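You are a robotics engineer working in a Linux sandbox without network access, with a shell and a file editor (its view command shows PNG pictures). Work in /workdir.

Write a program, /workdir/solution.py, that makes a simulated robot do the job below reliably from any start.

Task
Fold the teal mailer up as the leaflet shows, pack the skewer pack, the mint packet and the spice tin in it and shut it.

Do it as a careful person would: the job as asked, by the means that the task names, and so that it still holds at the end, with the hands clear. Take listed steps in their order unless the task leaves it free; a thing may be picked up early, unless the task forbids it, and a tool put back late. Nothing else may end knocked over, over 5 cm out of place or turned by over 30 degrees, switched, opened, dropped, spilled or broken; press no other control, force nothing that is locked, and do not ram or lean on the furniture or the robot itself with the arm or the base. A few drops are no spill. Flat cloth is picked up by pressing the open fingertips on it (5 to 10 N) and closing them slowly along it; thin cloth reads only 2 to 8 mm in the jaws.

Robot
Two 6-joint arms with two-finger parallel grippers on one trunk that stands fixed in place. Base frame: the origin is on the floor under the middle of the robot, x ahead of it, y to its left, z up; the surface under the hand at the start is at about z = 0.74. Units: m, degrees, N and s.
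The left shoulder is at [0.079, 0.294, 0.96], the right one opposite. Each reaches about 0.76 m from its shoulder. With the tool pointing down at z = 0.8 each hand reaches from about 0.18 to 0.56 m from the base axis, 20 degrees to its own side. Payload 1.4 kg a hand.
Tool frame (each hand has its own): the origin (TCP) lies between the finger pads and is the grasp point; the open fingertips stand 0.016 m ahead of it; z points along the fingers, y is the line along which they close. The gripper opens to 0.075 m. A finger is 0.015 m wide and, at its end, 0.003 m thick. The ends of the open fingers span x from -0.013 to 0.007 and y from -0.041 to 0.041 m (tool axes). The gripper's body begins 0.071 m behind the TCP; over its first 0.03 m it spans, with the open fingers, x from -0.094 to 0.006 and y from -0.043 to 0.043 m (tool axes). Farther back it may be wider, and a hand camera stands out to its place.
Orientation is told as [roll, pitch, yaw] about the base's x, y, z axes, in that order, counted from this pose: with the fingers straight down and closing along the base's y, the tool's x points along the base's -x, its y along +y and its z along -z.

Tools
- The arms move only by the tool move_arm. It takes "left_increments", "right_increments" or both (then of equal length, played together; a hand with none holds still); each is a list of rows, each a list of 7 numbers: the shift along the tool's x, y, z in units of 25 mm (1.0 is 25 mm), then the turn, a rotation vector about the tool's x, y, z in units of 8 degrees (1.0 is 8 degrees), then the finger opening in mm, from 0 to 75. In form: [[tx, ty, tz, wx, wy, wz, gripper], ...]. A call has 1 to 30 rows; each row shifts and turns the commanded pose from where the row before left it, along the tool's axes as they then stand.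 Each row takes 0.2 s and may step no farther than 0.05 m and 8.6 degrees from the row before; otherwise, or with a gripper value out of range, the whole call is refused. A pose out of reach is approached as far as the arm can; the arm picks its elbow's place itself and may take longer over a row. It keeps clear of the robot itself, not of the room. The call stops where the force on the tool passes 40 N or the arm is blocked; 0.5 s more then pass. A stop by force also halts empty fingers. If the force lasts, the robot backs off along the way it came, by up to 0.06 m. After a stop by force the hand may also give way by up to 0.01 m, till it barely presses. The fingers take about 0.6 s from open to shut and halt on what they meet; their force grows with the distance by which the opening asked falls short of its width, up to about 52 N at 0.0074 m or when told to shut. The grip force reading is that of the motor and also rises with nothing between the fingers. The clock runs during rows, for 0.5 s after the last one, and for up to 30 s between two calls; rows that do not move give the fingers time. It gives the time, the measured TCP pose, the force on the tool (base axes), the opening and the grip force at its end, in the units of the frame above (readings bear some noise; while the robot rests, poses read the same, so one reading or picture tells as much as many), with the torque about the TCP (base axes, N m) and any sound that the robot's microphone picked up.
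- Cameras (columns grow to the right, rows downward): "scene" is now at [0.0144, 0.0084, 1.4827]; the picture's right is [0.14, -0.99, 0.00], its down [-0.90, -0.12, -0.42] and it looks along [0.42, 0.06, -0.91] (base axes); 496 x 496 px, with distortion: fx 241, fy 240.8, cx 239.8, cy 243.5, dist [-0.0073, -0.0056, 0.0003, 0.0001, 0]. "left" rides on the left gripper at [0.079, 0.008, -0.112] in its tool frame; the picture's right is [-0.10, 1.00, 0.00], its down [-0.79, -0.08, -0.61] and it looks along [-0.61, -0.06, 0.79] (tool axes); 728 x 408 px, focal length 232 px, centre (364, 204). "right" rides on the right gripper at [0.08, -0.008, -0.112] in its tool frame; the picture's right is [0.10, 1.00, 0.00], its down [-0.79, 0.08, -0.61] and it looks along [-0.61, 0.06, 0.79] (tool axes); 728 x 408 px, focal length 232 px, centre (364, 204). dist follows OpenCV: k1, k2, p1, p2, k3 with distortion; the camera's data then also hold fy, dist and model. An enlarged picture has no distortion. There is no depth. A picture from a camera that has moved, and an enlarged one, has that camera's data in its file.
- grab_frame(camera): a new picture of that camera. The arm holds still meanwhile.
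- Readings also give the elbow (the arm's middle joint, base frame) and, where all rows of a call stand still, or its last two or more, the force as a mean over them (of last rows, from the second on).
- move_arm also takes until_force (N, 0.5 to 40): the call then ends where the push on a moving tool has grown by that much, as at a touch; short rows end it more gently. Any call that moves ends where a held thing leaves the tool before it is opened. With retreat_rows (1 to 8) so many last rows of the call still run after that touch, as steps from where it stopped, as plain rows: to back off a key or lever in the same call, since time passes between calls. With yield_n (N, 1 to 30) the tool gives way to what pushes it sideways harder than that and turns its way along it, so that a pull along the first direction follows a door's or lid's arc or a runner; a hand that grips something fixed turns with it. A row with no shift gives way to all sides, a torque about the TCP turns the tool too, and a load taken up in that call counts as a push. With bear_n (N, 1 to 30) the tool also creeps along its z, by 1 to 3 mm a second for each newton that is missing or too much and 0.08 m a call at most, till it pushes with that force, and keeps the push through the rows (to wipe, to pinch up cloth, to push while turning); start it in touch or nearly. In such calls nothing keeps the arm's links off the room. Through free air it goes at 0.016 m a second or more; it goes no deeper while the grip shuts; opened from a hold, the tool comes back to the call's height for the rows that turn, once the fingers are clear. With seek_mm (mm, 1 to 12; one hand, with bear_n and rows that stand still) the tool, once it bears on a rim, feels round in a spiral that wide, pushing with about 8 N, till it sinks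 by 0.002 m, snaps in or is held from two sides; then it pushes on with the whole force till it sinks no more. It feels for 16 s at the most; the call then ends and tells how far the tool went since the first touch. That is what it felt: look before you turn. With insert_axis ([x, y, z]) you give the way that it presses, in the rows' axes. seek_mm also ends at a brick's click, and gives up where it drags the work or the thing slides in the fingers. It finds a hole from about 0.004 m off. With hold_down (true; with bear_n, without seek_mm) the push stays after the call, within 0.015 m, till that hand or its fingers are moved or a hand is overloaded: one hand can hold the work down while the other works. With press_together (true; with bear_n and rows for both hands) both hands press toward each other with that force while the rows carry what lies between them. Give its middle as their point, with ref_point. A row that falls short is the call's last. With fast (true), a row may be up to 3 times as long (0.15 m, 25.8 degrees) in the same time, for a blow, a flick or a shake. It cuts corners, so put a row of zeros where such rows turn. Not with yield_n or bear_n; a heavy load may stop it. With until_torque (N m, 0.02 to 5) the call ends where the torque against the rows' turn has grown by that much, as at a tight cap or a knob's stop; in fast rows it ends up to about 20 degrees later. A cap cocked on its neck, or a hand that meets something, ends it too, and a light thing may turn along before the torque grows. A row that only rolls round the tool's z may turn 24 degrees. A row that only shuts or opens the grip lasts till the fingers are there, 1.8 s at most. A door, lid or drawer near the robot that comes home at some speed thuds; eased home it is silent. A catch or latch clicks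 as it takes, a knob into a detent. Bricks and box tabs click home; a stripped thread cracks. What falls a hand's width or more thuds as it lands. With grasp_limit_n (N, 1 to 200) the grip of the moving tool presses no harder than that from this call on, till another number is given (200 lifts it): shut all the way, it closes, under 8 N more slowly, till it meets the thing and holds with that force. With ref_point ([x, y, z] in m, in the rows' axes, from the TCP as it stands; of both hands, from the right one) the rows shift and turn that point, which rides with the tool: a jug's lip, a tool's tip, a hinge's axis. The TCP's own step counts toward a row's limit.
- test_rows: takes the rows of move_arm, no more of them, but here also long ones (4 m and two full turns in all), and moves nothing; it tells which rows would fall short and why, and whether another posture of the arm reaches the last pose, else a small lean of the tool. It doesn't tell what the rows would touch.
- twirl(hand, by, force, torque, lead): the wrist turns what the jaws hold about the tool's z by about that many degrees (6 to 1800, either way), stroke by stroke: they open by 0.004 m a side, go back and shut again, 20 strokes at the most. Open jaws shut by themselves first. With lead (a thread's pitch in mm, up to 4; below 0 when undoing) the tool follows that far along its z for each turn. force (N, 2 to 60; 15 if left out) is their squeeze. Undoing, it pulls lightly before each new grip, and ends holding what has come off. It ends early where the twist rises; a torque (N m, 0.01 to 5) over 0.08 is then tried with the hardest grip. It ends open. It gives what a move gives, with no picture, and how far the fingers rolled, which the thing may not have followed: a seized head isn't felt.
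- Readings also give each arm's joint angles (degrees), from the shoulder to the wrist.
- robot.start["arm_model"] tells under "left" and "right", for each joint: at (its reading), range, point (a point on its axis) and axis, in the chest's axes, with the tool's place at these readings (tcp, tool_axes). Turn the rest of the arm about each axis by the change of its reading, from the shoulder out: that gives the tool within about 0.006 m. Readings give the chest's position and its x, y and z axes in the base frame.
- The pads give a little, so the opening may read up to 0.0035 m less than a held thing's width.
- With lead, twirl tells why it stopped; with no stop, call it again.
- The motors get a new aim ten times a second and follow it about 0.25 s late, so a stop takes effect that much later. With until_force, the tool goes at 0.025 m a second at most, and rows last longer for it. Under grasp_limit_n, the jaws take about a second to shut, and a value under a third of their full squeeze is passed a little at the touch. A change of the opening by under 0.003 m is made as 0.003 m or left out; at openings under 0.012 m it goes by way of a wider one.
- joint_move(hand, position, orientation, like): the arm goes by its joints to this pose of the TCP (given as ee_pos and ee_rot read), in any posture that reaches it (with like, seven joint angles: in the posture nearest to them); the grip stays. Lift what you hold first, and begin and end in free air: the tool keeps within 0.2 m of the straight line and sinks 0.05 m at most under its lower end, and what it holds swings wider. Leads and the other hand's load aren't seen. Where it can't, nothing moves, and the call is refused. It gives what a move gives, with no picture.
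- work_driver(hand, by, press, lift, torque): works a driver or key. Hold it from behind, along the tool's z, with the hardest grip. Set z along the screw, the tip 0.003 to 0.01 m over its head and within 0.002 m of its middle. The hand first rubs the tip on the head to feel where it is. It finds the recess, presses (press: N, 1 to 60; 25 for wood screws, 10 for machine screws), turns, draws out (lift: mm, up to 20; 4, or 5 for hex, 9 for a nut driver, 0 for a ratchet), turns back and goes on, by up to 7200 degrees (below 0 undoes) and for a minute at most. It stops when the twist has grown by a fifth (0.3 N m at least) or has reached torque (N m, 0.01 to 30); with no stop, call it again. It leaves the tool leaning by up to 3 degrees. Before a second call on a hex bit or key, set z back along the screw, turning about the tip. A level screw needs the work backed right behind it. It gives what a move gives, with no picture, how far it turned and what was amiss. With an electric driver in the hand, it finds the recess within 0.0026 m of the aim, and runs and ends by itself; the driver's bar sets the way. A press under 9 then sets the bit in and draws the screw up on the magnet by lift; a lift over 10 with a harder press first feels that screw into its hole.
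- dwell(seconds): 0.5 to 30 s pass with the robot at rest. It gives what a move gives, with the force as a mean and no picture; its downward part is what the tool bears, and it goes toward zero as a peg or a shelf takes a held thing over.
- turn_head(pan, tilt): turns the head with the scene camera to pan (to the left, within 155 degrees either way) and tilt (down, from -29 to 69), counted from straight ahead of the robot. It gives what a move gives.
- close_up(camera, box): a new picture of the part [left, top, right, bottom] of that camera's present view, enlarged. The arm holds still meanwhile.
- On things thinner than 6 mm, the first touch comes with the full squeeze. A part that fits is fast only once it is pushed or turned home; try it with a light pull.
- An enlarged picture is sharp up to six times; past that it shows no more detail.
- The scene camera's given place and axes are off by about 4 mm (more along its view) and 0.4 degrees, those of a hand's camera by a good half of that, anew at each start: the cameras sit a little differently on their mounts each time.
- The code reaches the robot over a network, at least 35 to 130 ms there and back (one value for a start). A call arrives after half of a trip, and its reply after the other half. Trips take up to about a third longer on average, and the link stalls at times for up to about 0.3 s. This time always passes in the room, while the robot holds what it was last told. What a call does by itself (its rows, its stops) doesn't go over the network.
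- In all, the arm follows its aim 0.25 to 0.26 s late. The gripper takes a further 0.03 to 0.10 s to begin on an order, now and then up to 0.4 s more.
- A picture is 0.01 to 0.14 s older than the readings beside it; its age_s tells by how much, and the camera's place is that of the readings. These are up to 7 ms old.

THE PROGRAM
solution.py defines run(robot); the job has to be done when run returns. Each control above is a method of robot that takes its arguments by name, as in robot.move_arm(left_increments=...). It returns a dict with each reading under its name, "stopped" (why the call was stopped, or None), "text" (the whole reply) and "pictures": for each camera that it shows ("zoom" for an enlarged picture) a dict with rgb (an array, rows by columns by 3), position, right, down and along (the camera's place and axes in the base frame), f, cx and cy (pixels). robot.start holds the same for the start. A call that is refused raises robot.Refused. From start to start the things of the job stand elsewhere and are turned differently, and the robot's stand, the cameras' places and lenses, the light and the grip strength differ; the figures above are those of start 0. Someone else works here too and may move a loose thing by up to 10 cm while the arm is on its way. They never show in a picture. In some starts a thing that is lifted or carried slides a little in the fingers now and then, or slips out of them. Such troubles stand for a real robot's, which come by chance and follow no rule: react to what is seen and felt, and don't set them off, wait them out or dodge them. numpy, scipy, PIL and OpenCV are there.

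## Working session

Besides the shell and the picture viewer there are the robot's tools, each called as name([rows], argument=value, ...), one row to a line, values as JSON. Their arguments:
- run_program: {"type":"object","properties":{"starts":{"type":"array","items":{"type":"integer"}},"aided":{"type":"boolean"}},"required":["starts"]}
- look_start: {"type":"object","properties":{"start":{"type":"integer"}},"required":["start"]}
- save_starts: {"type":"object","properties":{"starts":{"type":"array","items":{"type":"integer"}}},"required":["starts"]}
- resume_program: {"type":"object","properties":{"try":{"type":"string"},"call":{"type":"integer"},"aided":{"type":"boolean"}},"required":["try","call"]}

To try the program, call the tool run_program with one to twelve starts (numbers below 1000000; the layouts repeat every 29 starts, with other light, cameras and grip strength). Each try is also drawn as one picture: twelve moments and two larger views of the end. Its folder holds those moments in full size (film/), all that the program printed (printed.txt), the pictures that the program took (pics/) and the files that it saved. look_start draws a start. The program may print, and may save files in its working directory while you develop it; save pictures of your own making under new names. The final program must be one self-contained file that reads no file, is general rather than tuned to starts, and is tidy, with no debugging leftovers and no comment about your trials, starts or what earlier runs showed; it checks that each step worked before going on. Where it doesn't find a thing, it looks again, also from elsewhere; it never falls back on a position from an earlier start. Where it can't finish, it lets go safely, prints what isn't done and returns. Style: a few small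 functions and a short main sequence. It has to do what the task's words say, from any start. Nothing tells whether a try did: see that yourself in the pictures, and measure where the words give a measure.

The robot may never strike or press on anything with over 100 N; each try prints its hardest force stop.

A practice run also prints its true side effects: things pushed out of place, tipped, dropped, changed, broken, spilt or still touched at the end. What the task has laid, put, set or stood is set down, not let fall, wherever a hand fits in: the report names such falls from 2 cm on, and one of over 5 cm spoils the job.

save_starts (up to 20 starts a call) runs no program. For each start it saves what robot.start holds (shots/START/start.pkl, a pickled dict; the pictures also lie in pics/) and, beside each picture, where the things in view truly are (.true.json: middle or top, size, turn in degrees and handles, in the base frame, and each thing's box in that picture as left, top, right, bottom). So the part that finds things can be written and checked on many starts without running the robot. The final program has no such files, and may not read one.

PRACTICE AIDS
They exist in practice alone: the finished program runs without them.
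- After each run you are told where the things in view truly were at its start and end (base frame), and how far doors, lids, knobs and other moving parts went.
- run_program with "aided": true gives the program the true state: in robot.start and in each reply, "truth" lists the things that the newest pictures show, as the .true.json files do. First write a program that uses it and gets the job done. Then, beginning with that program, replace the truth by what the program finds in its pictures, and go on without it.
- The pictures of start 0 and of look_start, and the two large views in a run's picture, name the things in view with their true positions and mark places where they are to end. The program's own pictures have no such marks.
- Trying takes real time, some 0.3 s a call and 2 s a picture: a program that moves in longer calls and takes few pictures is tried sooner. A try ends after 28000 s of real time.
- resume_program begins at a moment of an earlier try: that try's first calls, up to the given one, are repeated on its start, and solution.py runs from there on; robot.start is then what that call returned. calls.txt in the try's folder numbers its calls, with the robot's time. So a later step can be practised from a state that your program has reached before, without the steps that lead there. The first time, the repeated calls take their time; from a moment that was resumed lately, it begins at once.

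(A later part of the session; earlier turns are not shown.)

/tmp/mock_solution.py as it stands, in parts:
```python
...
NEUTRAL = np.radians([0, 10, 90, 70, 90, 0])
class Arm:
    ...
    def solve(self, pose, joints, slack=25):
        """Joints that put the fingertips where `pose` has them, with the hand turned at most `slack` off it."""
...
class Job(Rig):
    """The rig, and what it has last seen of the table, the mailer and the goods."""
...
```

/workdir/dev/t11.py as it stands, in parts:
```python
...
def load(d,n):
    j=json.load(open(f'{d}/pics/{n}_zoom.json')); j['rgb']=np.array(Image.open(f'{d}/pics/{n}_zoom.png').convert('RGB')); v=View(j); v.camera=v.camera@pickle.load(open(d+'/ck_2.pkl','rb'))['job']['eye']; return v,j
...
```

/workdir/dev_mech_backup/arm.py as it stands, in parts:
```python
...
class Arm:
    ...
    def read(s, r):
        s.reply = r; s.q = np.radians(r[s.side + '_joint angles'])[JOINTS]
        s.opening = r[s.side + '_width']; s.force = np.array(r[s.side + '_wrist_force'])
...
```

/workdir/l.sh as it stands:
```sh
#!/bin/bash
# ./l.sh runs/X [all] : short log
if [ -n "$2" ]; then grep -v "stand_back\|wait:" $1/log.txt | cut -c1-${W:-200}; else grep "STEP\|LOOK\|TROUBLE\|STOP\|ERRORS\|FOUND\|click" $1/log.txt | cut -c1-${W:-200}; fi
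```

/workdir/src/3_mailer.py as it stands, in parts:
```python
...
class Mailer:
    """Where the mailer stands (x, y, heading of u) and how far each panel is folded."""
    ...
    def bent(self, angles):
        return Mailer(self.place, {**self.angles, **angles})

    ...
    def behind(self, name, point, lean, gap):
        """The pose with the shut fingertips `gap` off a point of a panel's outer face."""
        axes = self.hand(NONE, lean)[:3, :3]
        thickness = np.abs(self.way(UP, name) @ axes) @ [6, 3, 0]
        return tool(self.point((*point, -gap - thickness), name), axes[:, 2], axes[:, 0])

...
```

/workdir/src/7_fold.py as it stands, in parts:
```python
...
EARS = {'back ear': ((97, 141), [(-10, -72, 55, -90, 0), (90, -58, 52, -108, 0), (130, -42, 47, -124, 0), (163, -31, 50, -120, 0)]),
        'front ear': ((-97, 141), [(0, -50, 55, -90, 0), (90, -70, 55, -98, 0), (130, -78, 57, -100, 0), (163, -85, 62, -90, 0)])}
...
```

View /tmp/m.png

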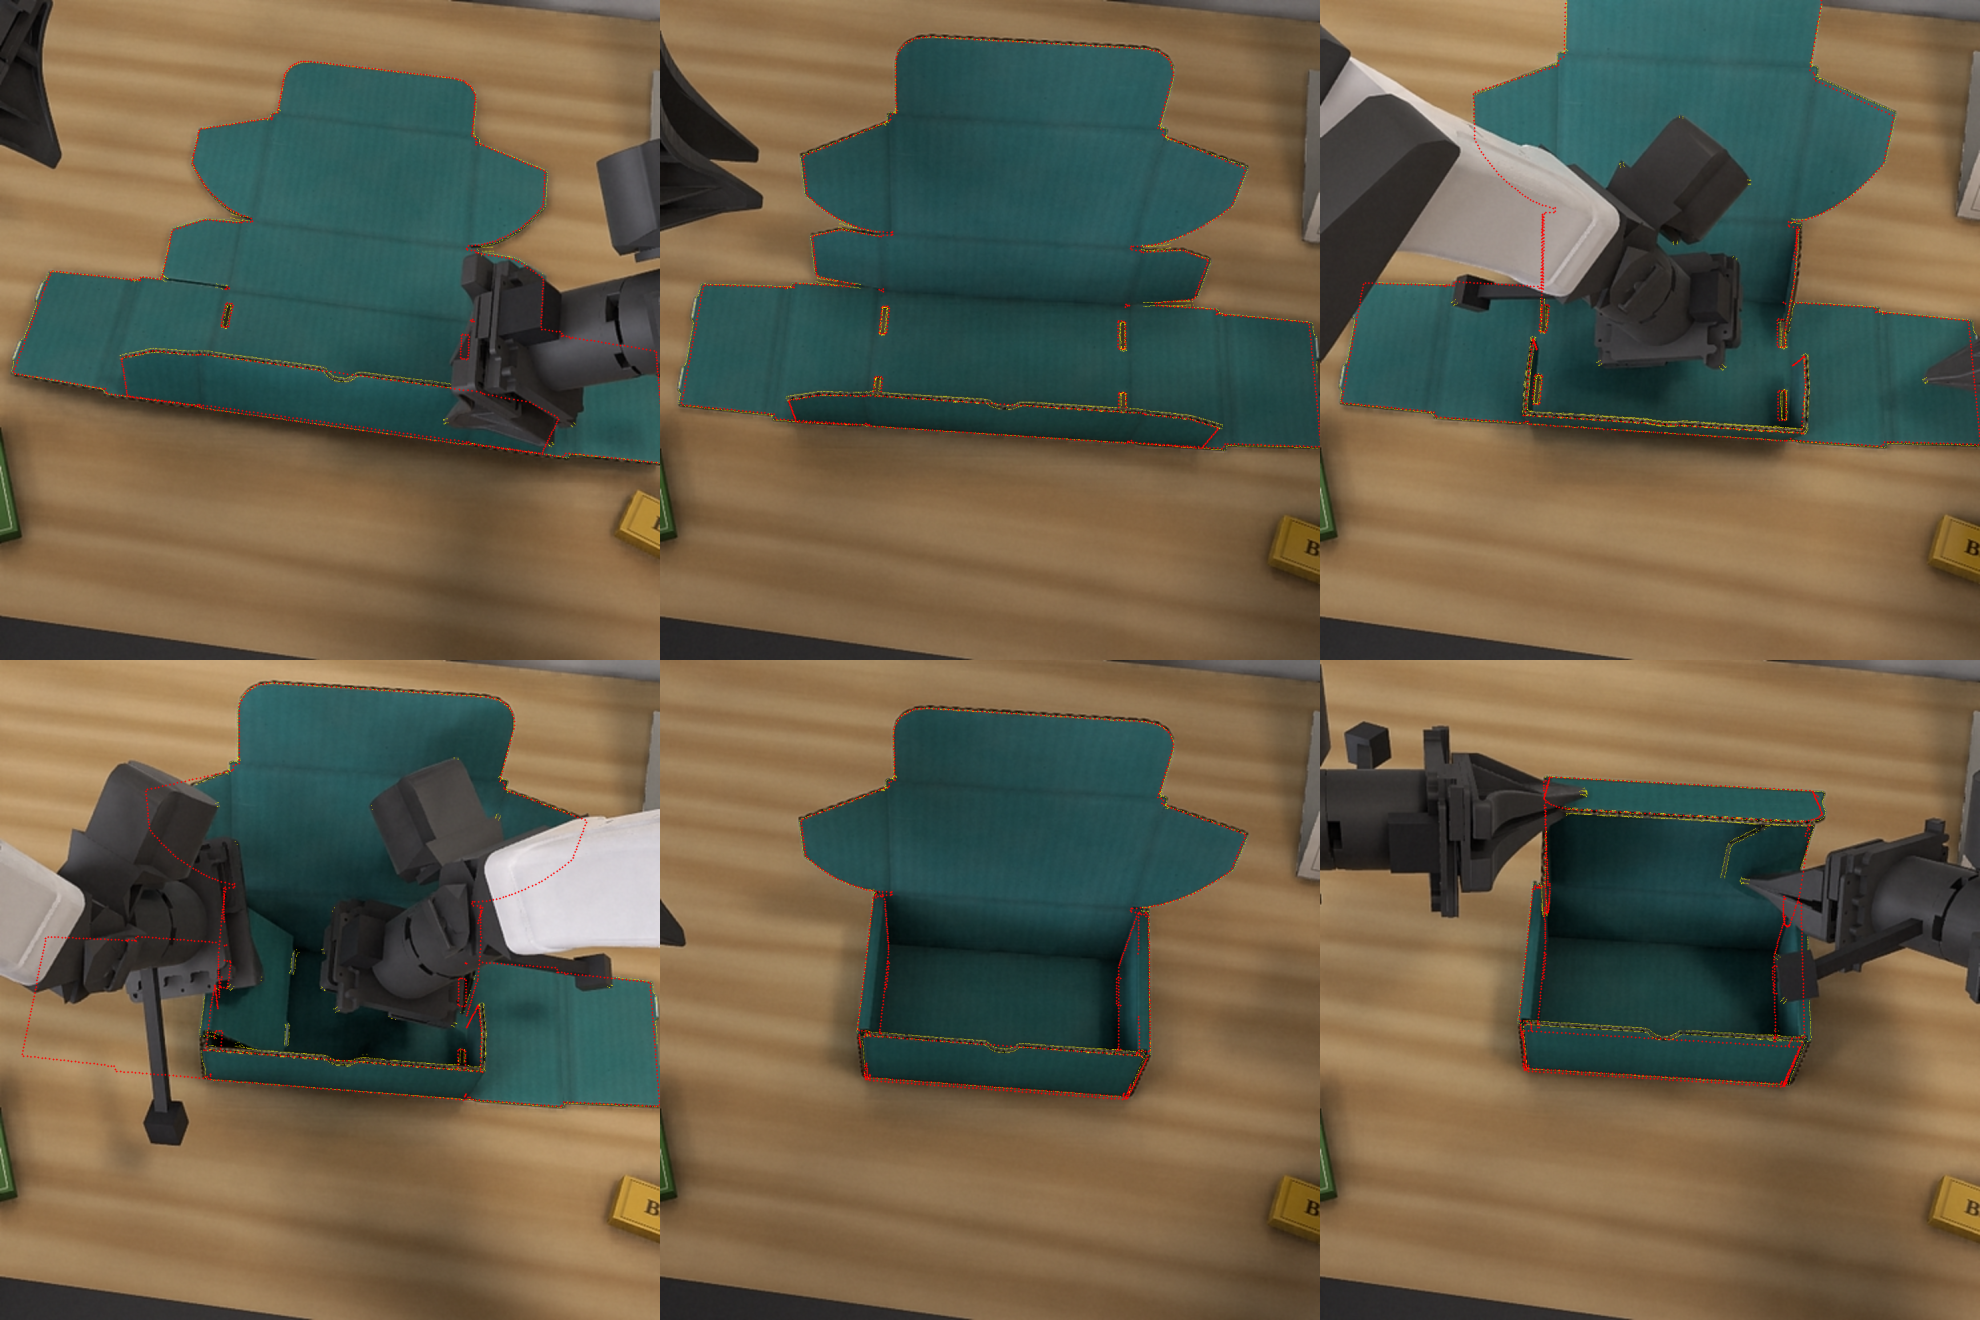

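```bash
cd /workdir && cat dev/mock2.py
```

```text
"""dry run of solution.py on an ideal robot: python3 dev/mock2.py [start]"""
import sys, json, pickle, numpy as np, os
os.chdir('/tmp')
MOCK = True
exec(compile(open('/tmp/mock_solution.py').read(), 'solution.py', 'exec'))
n = int(sys.argv[1]) if len(sys.argv) > 1 else 0
exec(open('/workdir/dev/geo2.py').read())
_play = Rig.play; worst = {}; TRACE = {}; BENT = [None]; LOW = []
def where():
    f = sys._getframe(2)
    while f.f_code.co_name in ('go', 'reach', 'play', 'route', '<listcomp>', '<lambda>', '<dictcomp>', 'insist', 'follow', 'press', 'lift', 'ease', 'let_go', 'pinch', 'solve', 'logged', 'together'): f = f.f_back
    return f'{f.f_code.co_name}:{f.f_lineno}<{f.f_back.f_code.co_name}:{f.f_back.f_lineno}'
def _check(g, state, box, key):
    P = {a: arm_pts(a, q, w) for a, (q, w, f) in state.items()}
    C = {a: arm_pts(a, q + a.forward(q)[1][:3].T @ f / STIFFNESS + np.where(a.drift > 0, FRICTION[0], -FRICTION[1]) * a.drift, w) for a, (q, w, f) in state.items()}
    def note(kind, d, lim, what):
        if d < lim and d < worst.get((key, kind), (9e9,))[0]: worst[key, kind] = (d, what)
    d, a, b = gap(*P.values()); note('arms', d, 20, f'{a}-{b}')
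    d, a, b = gap(*C.values()); note('ARMS CMD', d, 12, f'{a}-{b}')
    note('FOREARM CMD', forearm(*C.values()), 45, '')
    for a, parts in C.items():
        X = np.vstack([v for k, v in parts.items() if k != 'l1']); note('TRUNK CMD', np.maximum(np.hypot(X[:, 0], np.maximum(abs(X[:, 1]) - 120, 0)) - 150, X[:, 2] - 920).min(), 15, a.name)
    for a, parts in P.items():
        for k, X in parts.items():
            if box is not None: LOW.append((key, box.local(X[X[:, 2] < TABLE + 24])))
            if k == 'finger': X = X.reshape(2, len(FINGER), 3)[:, FINGER[:, 2] < -25].reshape(-1, 3)
            if k != 'l1': note('table', X[:, 2].min() - 740, 8, a.name + ' ' + k)
            if box is not None and k != 'l1':
                for nme, panel in PANELS.items():
                    Y = seen_from(box.frame(nme), X); Y = Y[abs(Y[:, 2] - 1.5) < 5]
                    if len(Y) and panel.covers(Y).any(): note(f'hit {nme}', abs(Y[panel.covers(Y), 2] - 1.5).min(), 5, a.name + ' ' + k + f' {box.angles[nme]:.0f}')
def play(g, routes):
    n = max(map(len, routes.values())); key = where()
    for i in sorted({*range(0, n, 2), n - 1}):
        st = {a: routes[a][min(i, len(routes[a]) - 1)] if a in routes else a.stay()[0] for a in g.arms}
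        box = globals().get('TRUE', [None])[0]
        for q, _, _ in st.values():
            if q.tobytes() in TRACE and box is not None: box = TRUE[0] = box.bent(TRACE[q.tobytes()])
        os.environ.get('FAST') or _check(g, st, box, key)
    return _play(g, routes)
Rig.play = play
_solve = Arm.solve; _bent = Mailer.bent
def bent(box, angles): BENT[0] = angles; return _bent(box, angles)
Mailer.bent = bent
def solve(a, T, q, *k, **kw):
    try: q = _solve(a, T, q, *k, **kw)
    except Trouble:
        if not (k or kw): print('UNREACHABLE', where(), a.name, T[:3, 3].round(), T[:3, 2].round(2), np.degrees(q).round())
        raise
    if sys._getframe(1).f_code.co_name == 'follow' and BENT[0]: TRACE[q.tobytes()] = BENT[0]
    BENT[0] = None
    turned = np.degrees(np.linalg.norm(step_between(a.forward(q)[0], T)[1])); key = (where(), 'leaned')
    if turned > 3 and turned > worst.get(key, (0,))[0] and not (k or kw): worst[key] = (turned, a.name + str(np.degrees(q).round()))
    return q
Arm.solve = solve
class Robot:
    Refused = RuntimeError
    def __init__(s):
        s.start = pickle.load(open(f'/workdir/shots/{n}/start.pkl', 'rb')); T = {}
        for c in ('scene', 'left', 'right'):
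            for t in json.load(open(f'/workdir/shots/{n}/pics/000_{c}.true.json'))['things']: T[t['name']] = t
        s.things = T; s.r = dict(s.start); s.t = 0; s.rig = Rig(s)
        s.q = {a: a.joints for a in s.rig.arms}; s.qc = dict(s.q); s.cmd = {a: a.order for a in s.rig.arms}
    def move_arm(s, **kw):
        for a in s.rig.arms:
            h = a.name
            for r in kw.get(h + '_increments', []):
                assert np.linalg.norm(r[:3]) <= 2 and np.linalg.norm(r[3:6]) <= 8.6 / 8 and 0 <= r[6] <= 75, r
                s.cmd[a] = s.cmd[a] @ nudge(np.r_[np.array(r[:3]) * 25, np.radians(np.array(r[3:6]) * 8)])
                lim = a.limits.copy(); a.limits = lim - MARGIN
                try: s.qc[a] = _solve(a, s.cmd[a], s.qc[a], 2)
                except Trouble: print('MOCK short', h, s.cmd[a][:3, 3])
                a.limits = lim
                s.q[a] = np.clip(s.q[a], s.qc[a] - FRICTION[0], s.qc[a] - FRICTION[1]); s.r[h + '_width'] = max(r[6], 2.5) / 1000
            F = a.forward(s.q[a])[0]; s.r[h + '_ee_pos'] = list(F[:3, 3] / 1000); s.r[h + '_ee_rot'] = list(Rotation.from_matrix(F[:3, :3] * [-1, 1, -1]).as_euler('xyz', degrees=True))
            s.r[h + '_joint angles'] = list(np.insert(np.degrees(s.q[a]), 2, 0))
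        s.t += 0.6 + 0.2 * max(len(kw.get(h + '_increments', [])) for h in ('left', 'right')); s.r['time_s'] = round(s.t, 1); s.r['sound'] = 'click, click'
        return dict(s.r)
    def dwell(s, seconds): s.t += seconds; return dict(s.r)
    def joint_move(s, **kw): return dict(s.r)
    def turn_head(s, **kw): return dict(s.r)
    def grab_frame(s, camera): return {'pictures': {camera: s.start['pictures'][camera]}}
    def close_up(s, camera, box): return {'pictures': {'zoom': s.start['pictures'][camera]}}
if os.path.exists('log.txt'): os.remove('log.txt')
r = Robot()
if os.path.exists('/workdir/dev/mockhooks.py') and 'Job' in globals(): exec(open('/workdir/dev/mockhooks.py').read())
try: run(r)
finally:
    G = {}
    for (k, kind), (d, what) in worst.items():
        if kind.startswith('hit') and os.environ.get('NOHIT'): continue
        if kind.startswith('hit') and 'finger' in what and not os.environ.get('ALL'): continue
        G.setdefault((k.split(':')[0], kind, what.split('[')[0] if kind == 'leaned' else ' '.join(what.split()[:2])), []).append((d, k.split(':')[1].split('<')[0], what))
    for (f, kind, w), L in G.items(): print(f, kind, round((max if kind == 'leaned' else min)(L)[0]), L[0][2], 'at', ','.join(sorted({l[1] for l in L})))
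    pickle.dump(LOW, open('/tmp/low.pkl', 'wb'))
print('mock ok', round(r.t), 's')
```

```bash
cd /workdir && cat dev/t10.py; cat > dev/ld.py <<'E'
import pickle,glob,sys,time
for f in sorted(glob.glob('/workdir/src/*.py')): exec(open(f).read())
np.set_printoptions(precision=1,suppress=True,linewidth=200)
def load_ck(p):
    ck=pickle.load(open(p,'rb'))
    class Old: start=ck['start']; Refused=RuntimeError
    job=Job(Old); job.__dict__.update(ck['job']); job.box=Mailer(*ck['box'])
    for a,d in zip(job.arms,ck['arms']): a.__dict__.update(d)
    return job
E
cat > /tmp/a.py <<'E'
exec(open('/workdir/dev/ld.py').read())
job=load_ck('runs/069_start12/ck_6.pkl'); arm=job.left; box=job.box; print(np.degrees(arm.limits))
for fr in (95,78):
  for name,(point,keys) in EARS.items():
    for k in keys:
        pose=box.bent({'front':fr,(name,1):k[0]}).behind((name,1),point,k[1:4],22 if k is keys[0] else 0); print(fr,name,k,np.degrees(arm.solve(pose,NEUTRAL)))
E
python3 /tmp/a.py; grep -n "out of reach" -r runs/069_start12/*.txt | cut -c1-600; ls runs/069_start12 runs/069_start12/film
```

```text
import pickle,glob,sys
for f in sorted(glob.glob('/workdir/src/[1-7]*.py')): exec(open(f).read())
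class R: start=pickle.load(open('/workdir/shots/0/start.pkl','rb'))
g=Rig(R); np.set_printoptions(precision=1,suppress=True)
for place in ([425,14,-3.7],[429,112,12],[424,16,0]):
  box=Mailer(place)
  for arm,pt,lean,F in ((g.left,(108,0,5),(-80,44,-40),(0,0,-18)),(g.left,(108,0,5),(-80,44,-40),(-4,0,-18)),(g.left,(108,0,5),(-80,44,-40),(-4,0,-15)),(g.right,(8,-18,5),(63,22,-30),(0,0,-16))):
    q=arm.solve(box.hand(pt,lean),NEUTRAL); give=arm.forward(q)[1][:3].T@box.way(F)/STIFFNESS
    sh,tu=step_between(arm.forward(q)[0],arm.forward(q+give)[0]); print(F,np.degrees(q),np.degrees(give),np.linalg.norm(sh).round(),np.degrees(np.linalg.norm(tu)).round(1))
[[-148.  -88.    2.  -88.    2. -118.]
 [ 173.  118.  175.   88.  178.  118.]]
95 back ear (-10, -72, 55, -90, 0) [-0.7 54.4 94.3  2.9 39.7 34.9]
95 back ear (90, -58, 52, -108, 0) [  5.8  36.1 130.7 -28.8  53.3  74.6]
95 back ear (130, -42, 47, -124, 0) [ 16.4  33.5 137.6 -37.8  73.6 110.3]
95 back ear (163, -31, 50, -120, 0) [ 21.4  37.7 136.1 -45.4  83.8 115. ]
95 front ear (0, -50, 55, -90, 0) [  4.4  29.1 165.8 -63.5  56.3  64.4]
95 front ear (90, -70, 55, -98, 0) [  5.1  37.5 133.7 -27.3  43.6  53.1]
95 front ear (130, -78, 57, -100, 0) [  8.5  40.8 127.8 -22.2  39.6  50.7]
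95 front ear (163, -85, 62, -90, 0) [ 10.7  42.7 125.8 -21.8  33.2  38. ]
78 back ear (-10, -72, 55, -90, 0) [-0.7 54.4 94.3  2.9 39.7 34.9]
78 back ear (90, -58, 52, -108, 0) [  5.8  36.1 130.7 -28.8  53.3  74.6]
78 back ear (130, -42, 47, -124, 0) [ 16.4  33.5 137.6 -37.8  73.6 110.3]
78 back ear (163, -31, 50, -120, 0) [ 21.4  37.7 136.1 -45.4  83.8 115. ]
78 front ear (0, -50, 55, -90, 0) [  4.9  34.1 167.8 -70.6  56.6  64.7]
78 front ear (90, -70, 55, -98, 0) [  5.4  33.7 136.8 -26.8  43.8  53.5]
78 front ear (130, -78, 57, -100, 0) [  9.   37.5 131.1 -22.7  39.9  51.4]
78 front ear (163, -85, 62, -90, 0) [ 11.2  40.6 129.  -23.4  33.4  38.8]
runs/069_start12/log.txt:272:TROUBLE the arm stopped: left hand out of reach, approached as far as the arm can reach:258<push_flap:1130
runs/069_start12/log.txt:279:TROUBLE the arm stopped: left hand out of reach, approached as far as the arm can retreat:1424
runs/069_start12/printed.txt:1:the arm stopped: left hand out of reach, approached as far as the arm can
runs/069_start12/printed.txt:26:<run_path>.Trouble: the arm stopped: left hand out of reach, approached as far as the arm can
runs/069_start12/printed.txt:60:<run_path>.Trouble: the arm stopped: left hand out of reach, approached as far as the arm can
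runs/069_start12:
calls.txt
ck_1.pkl
ck_2.pkl
ck_3.pkl
ck_4.pkl
ck_5.pkl
ck_6.pkl
film
film.png
log.txt
pics
printed.txt
solution.py

runs/069_start12/film:
00_0s.png
01_18s.png
02_39s.png
03_65s.png
04_92s.png
05_121s.png
06_155s.png
07_196s.png
08_246s.png
09_314s.png
10_391s.png
11_457s.png
```

```bash
cd /workdir && ./l.sh runs/069_start0 all | awk '$1>=334 && $1<=471' | cut -c1-170; python3 - <<'E'
import re
s=open('/workdir/dev/fold.py').read()
i=s.index('def ear'); print(s[i-600:i+2200])
E
```

```text
  334 press:272<hold:1013 R p12,-13,3 e0,0,-2 w0 F-1,0,21 |
334 LOOK hold:1014<fold_ears:1147 [427.9  -2.1   2. ] d6,-1,0 front=94(78) back=76 lW=11 rBE=-3 | 
  336 push_flap:1129<fold_ears:1150 L p113,187,43 e1,7,-3 w0 F-8,-2,2 |
  337 reach:248<push_flap:1130 L p104,137,33 e0,2,6 w0 F1,1,3 |
  338 reach:258<push_flap:1130 L p105,136,23 e1,0,-4 w0 F-1,1,2 |
  339 reach:258<push_flap:1130 L p104,136,23 e-1,1,-5 w0 F8,1,-5 |
  339 reach:258<push_flap:1130 L p101,136,25 e-3,1,-2 w0 F6,1,-5 |
  340 reach:258<push_flap:1130 L p103,136,27 e-1,0,-1 w0 F7,1,-5 |
  342 follow:305<push_flap:1131 L p71,143,36 e4,1,0 w0 F7,1,-5 | back=86 lBE=10
  344 follow:305<push_flap:1131 L p48,134,46 e9,7,3 w0 F8,3,-5 | lBE=36
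  346 follow:305<push_flap:1131 L p30,100,47 e1,3,1 w0 F6,2,-4 | back=80 lBE=95
  348 follow:305<push_flap:1131 L p39,73,38 e-3,3,-4 w0 F2,2,4 | back=68 lBE=130
  349 follow:305<push_flap:1131 L p55,63,40 e0,2,0 w0 F-5,3,5 | back=63 lBE=148
  350 insist:267<push_flap:1132 L p56,63,38 e1,1,-1 w0 F-5,3,4 | lBE=150
  350 insist:267<push_flap:1132 L p58,62,41 e2,0,1 w0 F-2,3,5 |
  351 insist:267<push_flap:1132 L p58,61,41 e3,0,2 w0 F-3,3,3 |
  361 follow:305<push_flap:1134 L p40,136,47 e1,-1,3 w0 F-6,-2,4 | lBE=90
  362 push_flap:1135<fold_ears:1150 L p46,198,70 e7,1,6 w0 F-1,-2,-5 |
  363 push_flap:1129<fold_ears:1150 L p-94,185,57 e-6,-1,-1 w0 F2,2,-5 |
  364 reach:248<push_flap:1130 L p-94,140,34 e-6,-1,-5 w0 F0,2,4 |
  365 reach:258<push_flap:1130 L p-82,142,45 e6,1,7 w0 F4,0,-4 |
  366 reach:258<push_flap:1130 L p-86,141,42 e2,0,3 w0 F-3,-2,4 |
  366 reach:258<push_flap:1130 L p-88,140,40 e1,-1,1 w0 F-3,-1,4 |
  368 follow:305<push_flap:1131 L p-56,138,34 e-6,-2,-2 w0 F-5,-3,4 | front=93 lFE=14
  370 follow:305<push_flap:1131 L p-41,122,27 e-18,3,-8 w0 F-10,3,4 | front=95 lFE=25 x=429 yaw=-1
  372 follow:305<push_flap:1131 L p-36,103,25 e-18,11,-10 w0 F-10,4,4 | x=437 yaw=-6
  374 follow:305<push_flap:1131 L p-32,91,24 e1,22,-11 w0 F-8,9,4 | back=65 lFE=30 x=444 y=-7 yaw=-9
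  375 follow:305<push_flap:1131 L p-35,86,24 e5,23,-12 w0 F-9,10,5 | lFE=33
  376 insist:267<push_flap:1132 L p-47,64,33 e-7,1,-2 w0 F-7,4,2 | lFE=35 x=447 y=-16
  376 insist:267<push_flap:1132 L p-50,61,37 e-10,-2,1 w0 F-8,9,5 |
  377 insist:267<push_flap:1132 L p-48,61,37 e-8,-3,1 w0 F-11,8,4 |
  387 follow:305<push_flap:1134 L p-27,133,32 e-1,-1,-3 w0 F5,-1,-6 | front=82 lFE=18
  388 push_flap:1135<fold_ears:1150 L p-23,195,53 e3,1,-2 w0 F-1,-2,-5 |
  389 ease:276<lift:279 R p29,-24,6 e17,-11,1 w0 F-3,-4,6 |
  390 lift:280<unhold:1023 R p23,-13,108 e11,0,3 w0 F0,-1,-2 |
  391 over_wall:1019<unhold:1024 R p-6,-114,136 e4,-4,1 w0 F6,2,0 |
  395 stand_by:775<fold_ears:1152 L p-40,216,142 e0,1,2 w0 F-1,0,-3 R p-38,-218,136 e2,-3,-4 w0 F6,-2,-1 |
395 LOOK fold_ears:1153 [452.1 -16.1  -9.6] d5,-1,0 front=101(82) back=66 lFE=99(18) lBE=90 lW=11 rBE=-4(-1) | 
395 STEP 7 fold the right ears
  397 stand_by:775<fold_ears:1145 L p-35,218,141 e5,3,1 w0 F-6,0,-1 R p-41,-214,140 e-1,1,0 w0 F4,-2,1 |
  401 over_wall:1019<fold_ears:1146 L p-8,110,131 e2,0,-4 w0 F8,-2,0 |
  402 hold:1012<fold_ears:1147 L p12,14,105 e0,1,0 w0 F-9,5,-1 |
  404 reach:248<press:271 L p14,13,22 e2,0,3 w0 F1,-1,3 |
  405 reach:258<press:271 L p16,12,22 e4,-1,3 w0 F2,-1,3 |
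  405 reach:258<press:271 L p12,14,19 e0,1,0 w0 F-1,0,3 |
  406 reach:258<press:271 L p10,15,18 e-2,2,-1 w0 F1,0,3 |
  407 reach:258<press:271 L p14,13,19 e2,0,0 w0 F2,0,3 |
  409 press:272<hold:1013 L p12,15,4 e0,2,-1 w0 F-3,3,20 |
409 LOOK hold:1014<fold_ears:1147 [452.3 -16.2  -9.6] d5,-1,0 front=101(82) back=66 lFE=99(18) lBE=90 lW=12 rBE=-4(-1) | 
  411 push_flap:1129<fold_ears:1150 R p115,-182,33 e0,-2,-4 w0 F-8,3,3 |
  412 reach:248<push_flap:1130 R p104,-134,21 e-4,1,1 w0 F1,0,3 |
  413 reach:258<push_flap:1130 R p111,-135,21 e3,1,1 w0 F-4,-1,4 |
  414 reach:258<push_flap:1130 R p110,-136,20 e2,0,0 w0 F-5,2,4 |
  415 reach:258<push_flap:1130 R p106,-135,19 e-2,0,-1 w0 F-7,1,3 |
  415 reach:258<push_flap:1130 R p107,-135,20 e-1,1,1 w0 F-8,1,4 |
  417 follow:305<push_flap:1131 R p74,-143,26 e-1,-2,-8 w0 F7,-2,-6 | back=77 rBE=11
  419 follow:305<push_flap:1131 R p50,-138,37 e3,-10,-10 w0 F7,-3,-5 | rBE=37
  421 follow:305<push_flap:1131 R p44,-109,43 e6,-12,-7 w0 F6,-2,-5 | back=91 rBE=74
  423 follow:305<push_flap:1131 R p48,-76,38 e-3,-7,-7 w0 F-6,-4,5 | back=65 rBE=134
  424 follow:305<push_flap:1131 R p60,-67,34 e-2,-5,-6 w0 F-6,-3,5 | back=60 rBE=154
  425 insist:267<push_flap:1132 R p63,-65,36 e1,-3,-4 w0 F-6,-3,5 | back=58
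  426 insist:267<push_flap:1132 R p63,-63,37 e1,-2,-3 w0 F-4,-4,3 | rBE=156
  426 insist:267<push_flap:1132 R p64,-61,39 e1,1,0 w0 F-3,-3,2 |
  436 follow:305<push_flap:1134 R p47,-137,48 e1,0,1 w0 F-7,2,4 | rBE=93
  437 push_flap:1135<fold_ears:1150 R p51,-199,67 e5,-2,0 w0 F0,1,-5 |
  438 push_flap:1129<fold_ears:1150 R p-90,-188,55 e-7,-2,-7 w0 F2,-2,-4 |
  439 reach:248<push_flap:1130 R p-83,-143,37 e-1,-2,-5 w0 F-2,-2,5 |
  440 reach:258<push_flap:1130 R p-79,-142,43 e4,-1,1 w0 F1,-3,-7 |
  441 reach:258<push_flap:1130 R p-84,-141,44 e-1,0,2 w0 F2,0,-6 |
  442 reach:258<push_flap:1130 R p-84,-140,42 e-1,1,0 w0 F-1,0,-6 |
  442 reach:258<push_flap:1130 R p-83,-143,41 e0,-2,-1 w0 F3,0,-7 |
  444 follow:305<push_flap:1131 R p-47,-140,36 e-3,0,1 w0 F-5,2,4 | front=94 rFE=23
  446 follow:305<push_flap:1131 R p-19,-120,31 e0,-1,2 w0 F-6,-2,5 | front=92 rFE=64
  448 follow:305<push_flap:1131 R p-12,-94,31 e3,-2,3 w0 F-6,-2,4 | front=81 rFE=98
  450 follow:305<push_flap:1131 R p-23,-70,35 e5,-1,4 w0 F-5,-4,5 | front=76 rFE=127
  451 follow:305<push_flap:1131 R p-28,-63,37 e7,0,5 w0 F-5,-2,4 | front=74 rFE=135
  452 insist:267<push_flap:1132 R p-31,-63,34 e4,0,2 w0 F-3,-3,4 | rFE=138
  452 insist:267<push_flap:1132 R p-33,-62,34 e2,1,1 w0 F-1,-2,4 | rFE=140
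  453 insist:267<push_flap:1132 R p-34,-62,34 e2,1,1 w0 F-2,0,4 |
  463 follow:305<push_flap:1134 R p-22,-133,27 e0,1,-3 w0 F4,2,-7 | rFE=84
  464 push_flap:1135<fold_ears:1150 R p-19,-194,48 e3,0,-2 w0 F-1,3,-5 |
  465 ease:276<lift:279 L p15,13,6 e3,0,1 w0 F-3,1,7 |
  466 lift:280<unhold:1023 L p19,10,106 e8,-3,1 w0 F-2,0,-2 |
  467 over_wall:1019<unhold:1024 L p-8,113,131 e2,3,-4 w0 F8,-2,1 |
  471 stand_by:775<fold_ears:1152 L p-38,216,139 e2,1,-1 w0 F8,2,1 R p-40,-215,142 e0,0,2 w0 F0,0,-2 |
471 LOOK fold_ears:1153 [452.8 -16.1  -9.7] d6,-1,0 front=106(74) back=59 lFE=98(17) lBE=90 lW=12 rFE=91(84) rBE=94 | 
471 STEP 8 square the walls up

    end = (158, -14, 0, -100, 0, -10)
    up = [(86, 0, 16, -102, -2, -9), (110, 0, 12, -104, -4, -10), (135, -8, 4, -104, -3, -10), end]
    follow(g, L, up, slot, 4, 0, wait=9, gain=0.4); zoom(g); g.robot.grab_frame(camera='right')
    follow(g, L, [end, (120, -8, 8, -102, -1, -5), (90, -5, 16, -100, 0, -3)], slot, 6, 0, chunk=30, gain=0)
    let_go(g, L); true_box(g, box); say(g, 'free'); zoom(g); g.robot.grab_frame(camera='right'); save(g, 'back')
def sided(s, lean): return s * lean[0], lean[1], s * lean[2]
def aside(box, s): return box.hand((-40, s * 215, 140), sided(s, (-60, 42, -75)))
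def ears(g, box, s):
    arm, holder = (g.left, g.right)[::s]
    g.play({a: g.track(a, [aside(box, a.sign)], 0, step=0.04, turn=8) for a in g.arms})
    g.go(holder, box.hand((-10, -s * 110, 125), sided(s, (60, 30, -33))), step=0.04, turn=8)
    hold(g, holder, box, (12, -s * 13), sided(s, (60, 27, -33)), over=105); true_box(g, box)
    for name, e, keys in ((('back ear', s), 1, [(-10, -72, 55, -90, 22), (-10, -72, 55, -90, 0), (90, -58, 52, -108, 0), (130, -42, 47, -124, 0), (163, -31, 50, -120, 0)]),
                          (('front ear', s), -1, [(0, -50, 55, -90, 22), (0, -50, 55, -90, 0), (90, -70, 55, -98, 0), (130, -78, 57, -100, 0), (163, -85, 62, -90, 0)])):
        def push(a, az, tilt, roll, gap, out=0): return against(box, name, {name: a}, (e * 97, s * (141 + out)), sided(s, (az, tilt, roll)), gap), np.zeros(3), {name: a}
        T = push(*keys[0], 45)[0]
        g.go(arm, shifted(T, 0.02 * UP), step=0.04, turn=8); g.reach(arm, push(*keys[0])[0]); say(g, 'before', arm, box)
        follow(g, arm, keys, push, [9, 6, 6, 6, 8], 0, chunk=7, gain=0); g.settle(arm); say(g, 'in', arm, box); zoom(g)
        g.take(g.robot.dwell(seconds=6)); say(g, 'held', arm, box)
        follow(g, arm, [keys[4], keys[3], keys[2], (75, *keys[2][1:4], 20)], push, [12, 8, 8, 8, 10], 0, chunk=30, gain=0); box.angle[name] = 88
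        g.go(arm, shifted(arm.goal(), box.way([0, s * 0.05, 0.02]))); say(g, 'free'); zoom(g)
    lift_off(g, holder, 0.1); g.go(holder, box.hand((-10, -s * 110, 125), sided(s, (60, 30, -33))), step=0.04, turn=8); true_box(g, box); save(g, f'ears{s}')
def astride(box, s, u, v, h, tilt, lean, tip=TIP):
    """pose with the jaws across a side wall; tilt: toward the box, lean: toward the lid"""
    t, l = np.radians([tilt, lean]); way = np.array([0, -s * np.sin(t), -np.cos(t)]); ahead = np.array([1., 0, 0])
    return box.tool((u, s * v, h), np.cos(l) * way + np.sin(l) * ahead, np.sin(l) * way - np.cos(l) * ahead, tip)
def rolled(s, outer, over):
    top = min(0.82 * over, 90); return {('outer', s): outer, ('top', s): top, ('inner', s): over - top}
def roll_pose(box, s, outer, over, tilt, width, lean=38, u=0, reach=42):
    bent = rolled(s, outer, over); 
```

```bash
cd /workdir && ./l.sh runs/069_start0 all | awk '$1>=189 && $1<=284' | cut -c1-170; ./l.sh runs/069_start12 all | awk '$1>=276 && $1<=306' | cut -c1-170; ./l.sh runs/069_start0 all | awk '$1>=471' | cut -c1-170;
```

```text
  189 raise_front_edge:1048<fold_front_wall:1057 R p-128,-87,75 e1,3,-1 w30 F2,6,-1 |
189 LOOK expect_bent:767<raise_front_edge:1049 [433.9  13.1   0.4] d6,-1,-1 base=10 back=10 | 
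  191 fold_front_wall:1069 R p-109,-59,80 e-1,-9,-7 w75 F-2,1,4 | lO=2
  193 reach:248<fold_front_wall:1070 R p-104,-51,37 e-2,-1,-1 w75 F-3,0,5 |
  194 reach:258<fold_front_wall:1070 R p-100,-51,38 e2,-1,0 w75 F-4,-2,4 |
  194 reach:258<fold_front_wall:1070 R p-100,-50,39 e2,0,1 w75 F0,0,-6 |
  195 reach:258<fold_front_wall:1070 R p-102,-51,37 e0,-1,0 w75 F0,-2,-7 |
  198 fold_front_wall:1071 R p-81,-48,27 e-1,2,1 w75 F-6,-1,3 |
  199 fold_front_wall:1073 R p-72,-46,53 e11,4,12 w3 F2,1,-5 | front=41 back=15 rO=2 base=15
  200 pinch:283<fold_front_wall:1074 R p-72,-47,53 e10,3,11 w3 F3,1,-3 |
  201 ease:276<fold_front_wall:1075 L p106,-2,8 e3,-2,3 w0 F-6,2,4 |
  204 fold_front_wall:1076 L p74,205,115 e1,5,-10 w0 F-1,1,-4 | front=44 y=12
  205 follow:305<fold_front_wall:1077 R p-57,-50,41 e5,0,-6 w3 F-5,0,4 | front=79 x=435 base=8
  207 follow:305<fold_front_wall:1077 R p-31,-52,24 e9,-2,-17 w3 F-8,0,2 | front=112 lO=0 x=451 base=1
  209 follow:305<fold_front_wall:1077 R p-20,-51,18 e4,-1,-9 w3 F-13,-2,8 | front=136 rO=0 x=455
  210 follow:305<fold_front_wall:1077 R p-18,-48,17 e4,2,-7 w3 F-14,-1,8 | front=138 lFE=-3 rFE=-3 x=458 yaw=-2
  222 follow:305<fold_front_wall:1079 R p-80,-60,32 e-14,-10,-14 w3 F5,0,-3 | front=84 rFE=-1 x=411 y=0 yaw=0 base=4
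  223 ease:276<let_go:291 R p-69,-55,39 e-3,-5,-8 w3 F5,1,-4 | front=78 x=423 y=5 base=7
  225 let_go:292<fold_front_wall:1080 R p-68,-55,40 e-2,-5,-6 w40 F4,0,-4 | x=425 base=10
  226 let_go:293<fold_front_wall:1080 R p-65,-92,89 e5,2,1 w40 F5,4,-2 | lFE=-1 base=15
226 LOOK expect_bent:767<fold_front_wall:1081 [430.    3.4  -0.1] d4,-2,0 base=15 front=93(79) back=14 | 
226 STEP 4 fold the back wall
  229 fold_back_wall:1087 L p177,202,128 e-3,2,-2 w40 F0,0,2 |
  230 ease:276<lift:279 R p-65,-84,87 e1,1,0 w40 F5,3,-2 |
  231 lift:280<fold_back_wall:1088 R p-57,-81,154 e9,4,6 w40 F-2,2,-3 |
  232 hold:1012<fold_back_wall:1090 R p9,-13,151 e1,5,1 w0 F-9,-8,-2 |
  234 reach:248<press:271 R p7,-17,20 e-1,1,1 w0 F2,0,3 | base=12
  235 reach:258<press:271 R p10,-16,19 e2,2,0 w0 F4,3,-2 |
  236 reach:258<press:271 R p10,-17,19 e2,1,0 w0 F-2,-2,-3 |
  237 reach:258<press:271 R p9,-19,19 e1,-1,0 w0 F-2,0,-3 |
  239 press:272<hold:1013 R p5,-20,4 e-3,-2,-1 w0 F-4,-3,20 | base=0
239 LOOK hold:1014<fold_back_wall:1090 [429.5   3.2   0. ] d5,-2,0 front=93(79) back=14 | 
  241 reach:248<fold_back_wall:1101 L p170,167,48 e-4,5,-4 w40 F1,1,3 |
  242 reach:258<fold_back_wall:1101 L p174,163,51 e1,1,-1 w40 F-12,-2,5 |
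  243 reach:258<fold_back_wall:1101 L p173,161,51 e-1,-1,-1 w40 F-5,0,-3 |
  244 reach:258<fold_back_wall:1101 L p173,161,51 e-1,-1,-1 w40 F-4,0,-2 |
  245 fold_back_wall:1102 L p172,155,30 e-3,0,-2 w40 F-11,0,4 |
  247 fold_back_wall:1103 L p183,110,31 e-3,-2,-1 w40 F-12,1,4 |
  249 fold_back_wall:1105 L p179,115,43 e-3,-2,-9 w14 F12,-2,-6 | back=20 lW=12
  250 pinch:283<fold_back_wall:1106 L p178,113,47 e-4,-3,-5 w2 F12,0,-6 | back=16 lW=29
  254 follow:305<fold_back_wall:1108 L p94,116,114 e0,-2,-14 w2 F10,-4,-9 | back=70 lid=-2 lW=23
  256 follow:305<fold_back_wall:1108 L p61,119,115 e-1,0,-17 w2 F9,-2,0 | back=86 lW=16 x=423
  257 ease:276<lift:279 R p8,-17,6 e0,0,1 w0 F0,2,6 |
  258 lift:280<fold_back_wall:1109 R p14,-14,107 e6,4,2 w0 F-1,-1,-3 | back=77 lid=6 lW=10 x=413 y=0 yaw=6
  261 fold_back_wall:1110 R p91,-223,104 e1,-3,-6 w0 F-6,3,0 |
  263 follow:305<fold_back_wall:1111 L p21,118,114 e-12,-1,-15 w2 F6,0,3 | lW=8 x=403
  264 follow:305<fold_back_wall:1111 L p-7,118,108 e-13,-1,-12 w2 F-1,0,10 | lO=2 lW=6 x=399 base=2
  266 follow:305<fold_back_wall:1111 L p-27,118,98 e-11,-2,-8 w2 F-1,-1,10 | back=117 lid=2 x=389 y=6 yaw=-1 base=0
  267 follow:305<fold_back_wall:1111 L p-44,117,81 e-8,-3,-6 w2 F-1,0,7 | back=133 lid=-3 lO=0 y=4 yaw=-4
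  268 follow:305<fold_back_wall:1111 L p-50,119,67 e3,-1,4 w2 F-6,-2,13 | back=138 lid=8 lBE=-3 lW=3 rBE=-3 yaw=-6
  270 insist:267<fold_back_wall:1112 L p-50,119,66 e2,-1,3 w2 F-4,-1,11 | lBE=-6 rBE=-6
  271 insist:267<fold_back_wall:1112 L p-50,119,66 e2,-1,3 w2 F-3,-3,10 | back=140
  273 insist:267<fold_back_wall:1112 L p-51,119,66 e2,-1,2 w2 F-1,0,7 | lBE=-8 rBE=-8
  274 insist:267<fold_back_wall:1112 L p-51,119,65 e1,-1,2 w2 F-3,-3,6 | lid=6
  275 insist:267<fold_back_wall:1112 L p-51,119,65 e1,-1,2 w2 F0,-2,6 |
  277 insist:267<fold_back_wall:1112 L p-52,119,64 e0,-1,1 w2 F0,0,8 | lBE=-10 rBE=-10
  280 follow:305<fold_back_wall:1113 L p55,120,115 e-4,1,-17 w2 F-7,0,2 | back=83 lid=1 lBE=-1 lO=2 lW=13 rBE=-1 x=420 y=1 yaw=5 base=2
  281 ease:276<let_go:291 L p58,120,118 e-1,1,-15 w2 F-6,-1,0 | x=425
  282 let_go:292<fold_back_wall:1114 L p58,119,118 e-1,1,-15 w40 F-5,0,0 | back=79 lO=0 yaw=7 base=0
  283 let_go:293<fold_back_wall:1114 L p49,177,143 e5,1,-1 w40 F0,-3,-5 |
283 LOOK fold_back_wall:1116 [430.4  -1.    6.4] d5,-1,-1 front=93(78) back=79 lW=11 rBE=-3 | 
283 STEP 5 centre the mailer
  277 fold_front_wall:1073 R p-71,-47,55 e12,3,14 w3 F4,2,-3 | front=40 back=16 lO=2 rO=2 base=16
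  279 pinch:283<fold_front_wall:1074 R p-72,-47,55 e11,3,13 w3 F4,2,-1 |
  280 ease:276<fold_front_wall:1075 L p107,-1,7 e2,-1,2 w0 F-4,2,6 |
  282 fold_front_wall:1076 L p78,201,117 e4,2,-8 w0 F-2,0,-5 | front=42 y=57 base=14
  284 follow:305<fold_front_wall:1077 R p-54,-49,43 e8,1,-4 w3 F-7,-1,4 | front=77 x=447 y=59 base=8
  286 follow:305<fold_front_wall:1077 R p-28,-52,25 e12,-2,-17 w3 F-11,-2,2 | front=112 lO=0 rO=0 x=461 base=0
  288 follow:305<fold_front_wall:1077 R p-18,-47,21 e6,2,-6 w4 F-5,0,7 | front=129 x=467 yaw=6
  288 follow:305<fold_front_wall:1077 R p-20,-48,16 e2,2,-8 w4 F-6,0,6 | front=134 x=470 yaw=3
  301 follow:305<fold_front_wall:1079 R p-79,-61,33 e-12,-11,-14 w3 F7,2,-3 | front=84 back=14 x=426 y=40 yaw=9 base=3
  302 ease:276<let_go:291 R p-69,-58,40 e-3,-8,-7 w3 F4,0,-4 | front=79 x=435 y=45 base=6
  303 let_go:292<fold_front_wall:1080 R p-66,-57,41 e0,-7,-5 w40 F6,1,-3 | base=10
  305 let_go:293<fold_front_wall:1080 R p-70,-95,86 e1,-1,-1 w40 F-1,1,-4 | base=14
305 LOOK expect_bent:767<fold_front_wall:1081 [432.4  38.3   9.1] d-4,-7,0 base=14 front=93(79) back=13 | 
305 STEP 4 fold the back wall
ERRORS [-0.1 -0.9  0.2 -4.1  0.3 -1.3] [-12.8  -4.7  -3.3] [ 0.1 -0.7  0.5 -1.1  1.5  2. ] [ 0.3  1.8 -2.9] edge 204.0
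  471 stand_by:775<fold_ears:1152 L p-38,216,139 e2,1,-1 w0 F8,2,1 R p-40,-215,142 e0,0,2 w0 F0,0,-2 |
471 LOOK fold_ears:1153 [452.8 -16.1  -9.7] d6,-1,0 front=106(74) back=59 lFE=98(17) lBE=90 lW=12 rFE=91(84) rBE=94 | 
471 STEP 8 square the walls up
  475 square_up:1164 L p-32,151,109 e-2,1,-1 w0 F0,1,3 |
  476 square_up:1166 L p-44,82,83 e-4,0,-2 w0 F1,1,3 |
  478 square_up:1167 L p-40,82,68 e0,0,0 w0 F1,2,4 |
  480 square_up:1168 L p-19,91,39 e-9,9,-17 w0 F-6,2,3 |
  481 square_up:1169 L p-3,88,84 e7,6,-1 w0 F0,2,-3 |
  482 square_up:1166 L p37,83,84 e-3,1,-1 w0 F-6,2,3 |
  484 square_up:1167 L p41,85,69 e1,3,1 w0 F1,1,4 |
  486 square_up:1168 L p-6,89,35 e-16,7,-21 w0 F0,-2,2 | lBE=87
  488 square_up:1169 L p14,82,85 e4,0,0 w0 F-1,-2,-4 |
  489 square_up:1170 L p7,174,128 e7,4,-2 w0 F-1,-1,-5 |
  492 stand_by:775<square_up:1171 L p-40,214,139 e0,-1,-1 w0 F-9,-1,0 R p-39,-215,144 e1,0,4 w0 F-2,-3,0 |
492 LOOK expect_bent:767<square_up:1172 [453.1 -15.2  -9.7] d6,0,0 front=91(74) back=73(58) lFE=98(17) lBE=89 lW=12 rFE=92(84) rBE=95 | 
TROUBLE the walls lean out square_up:1173
  493 relax:362<retreat:1421 |
  494 relax:362<retreat:1421 |
  495 grip:288<retreat:1423 L p-42,211,140 e0,0,1 w20 F0,0,1 |
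  497 retreat:1424 L p-59,241,223 e0,0,-3 w20 F1,0,-4 |
  498 grip:288<retreat:1423 R p-39,-216,144 e0,0,0 w20 F0,-1,0 |
  500 retreat:1424 R p-57,-245,230 e0,0,0 w20 F1,2,-3 |
```

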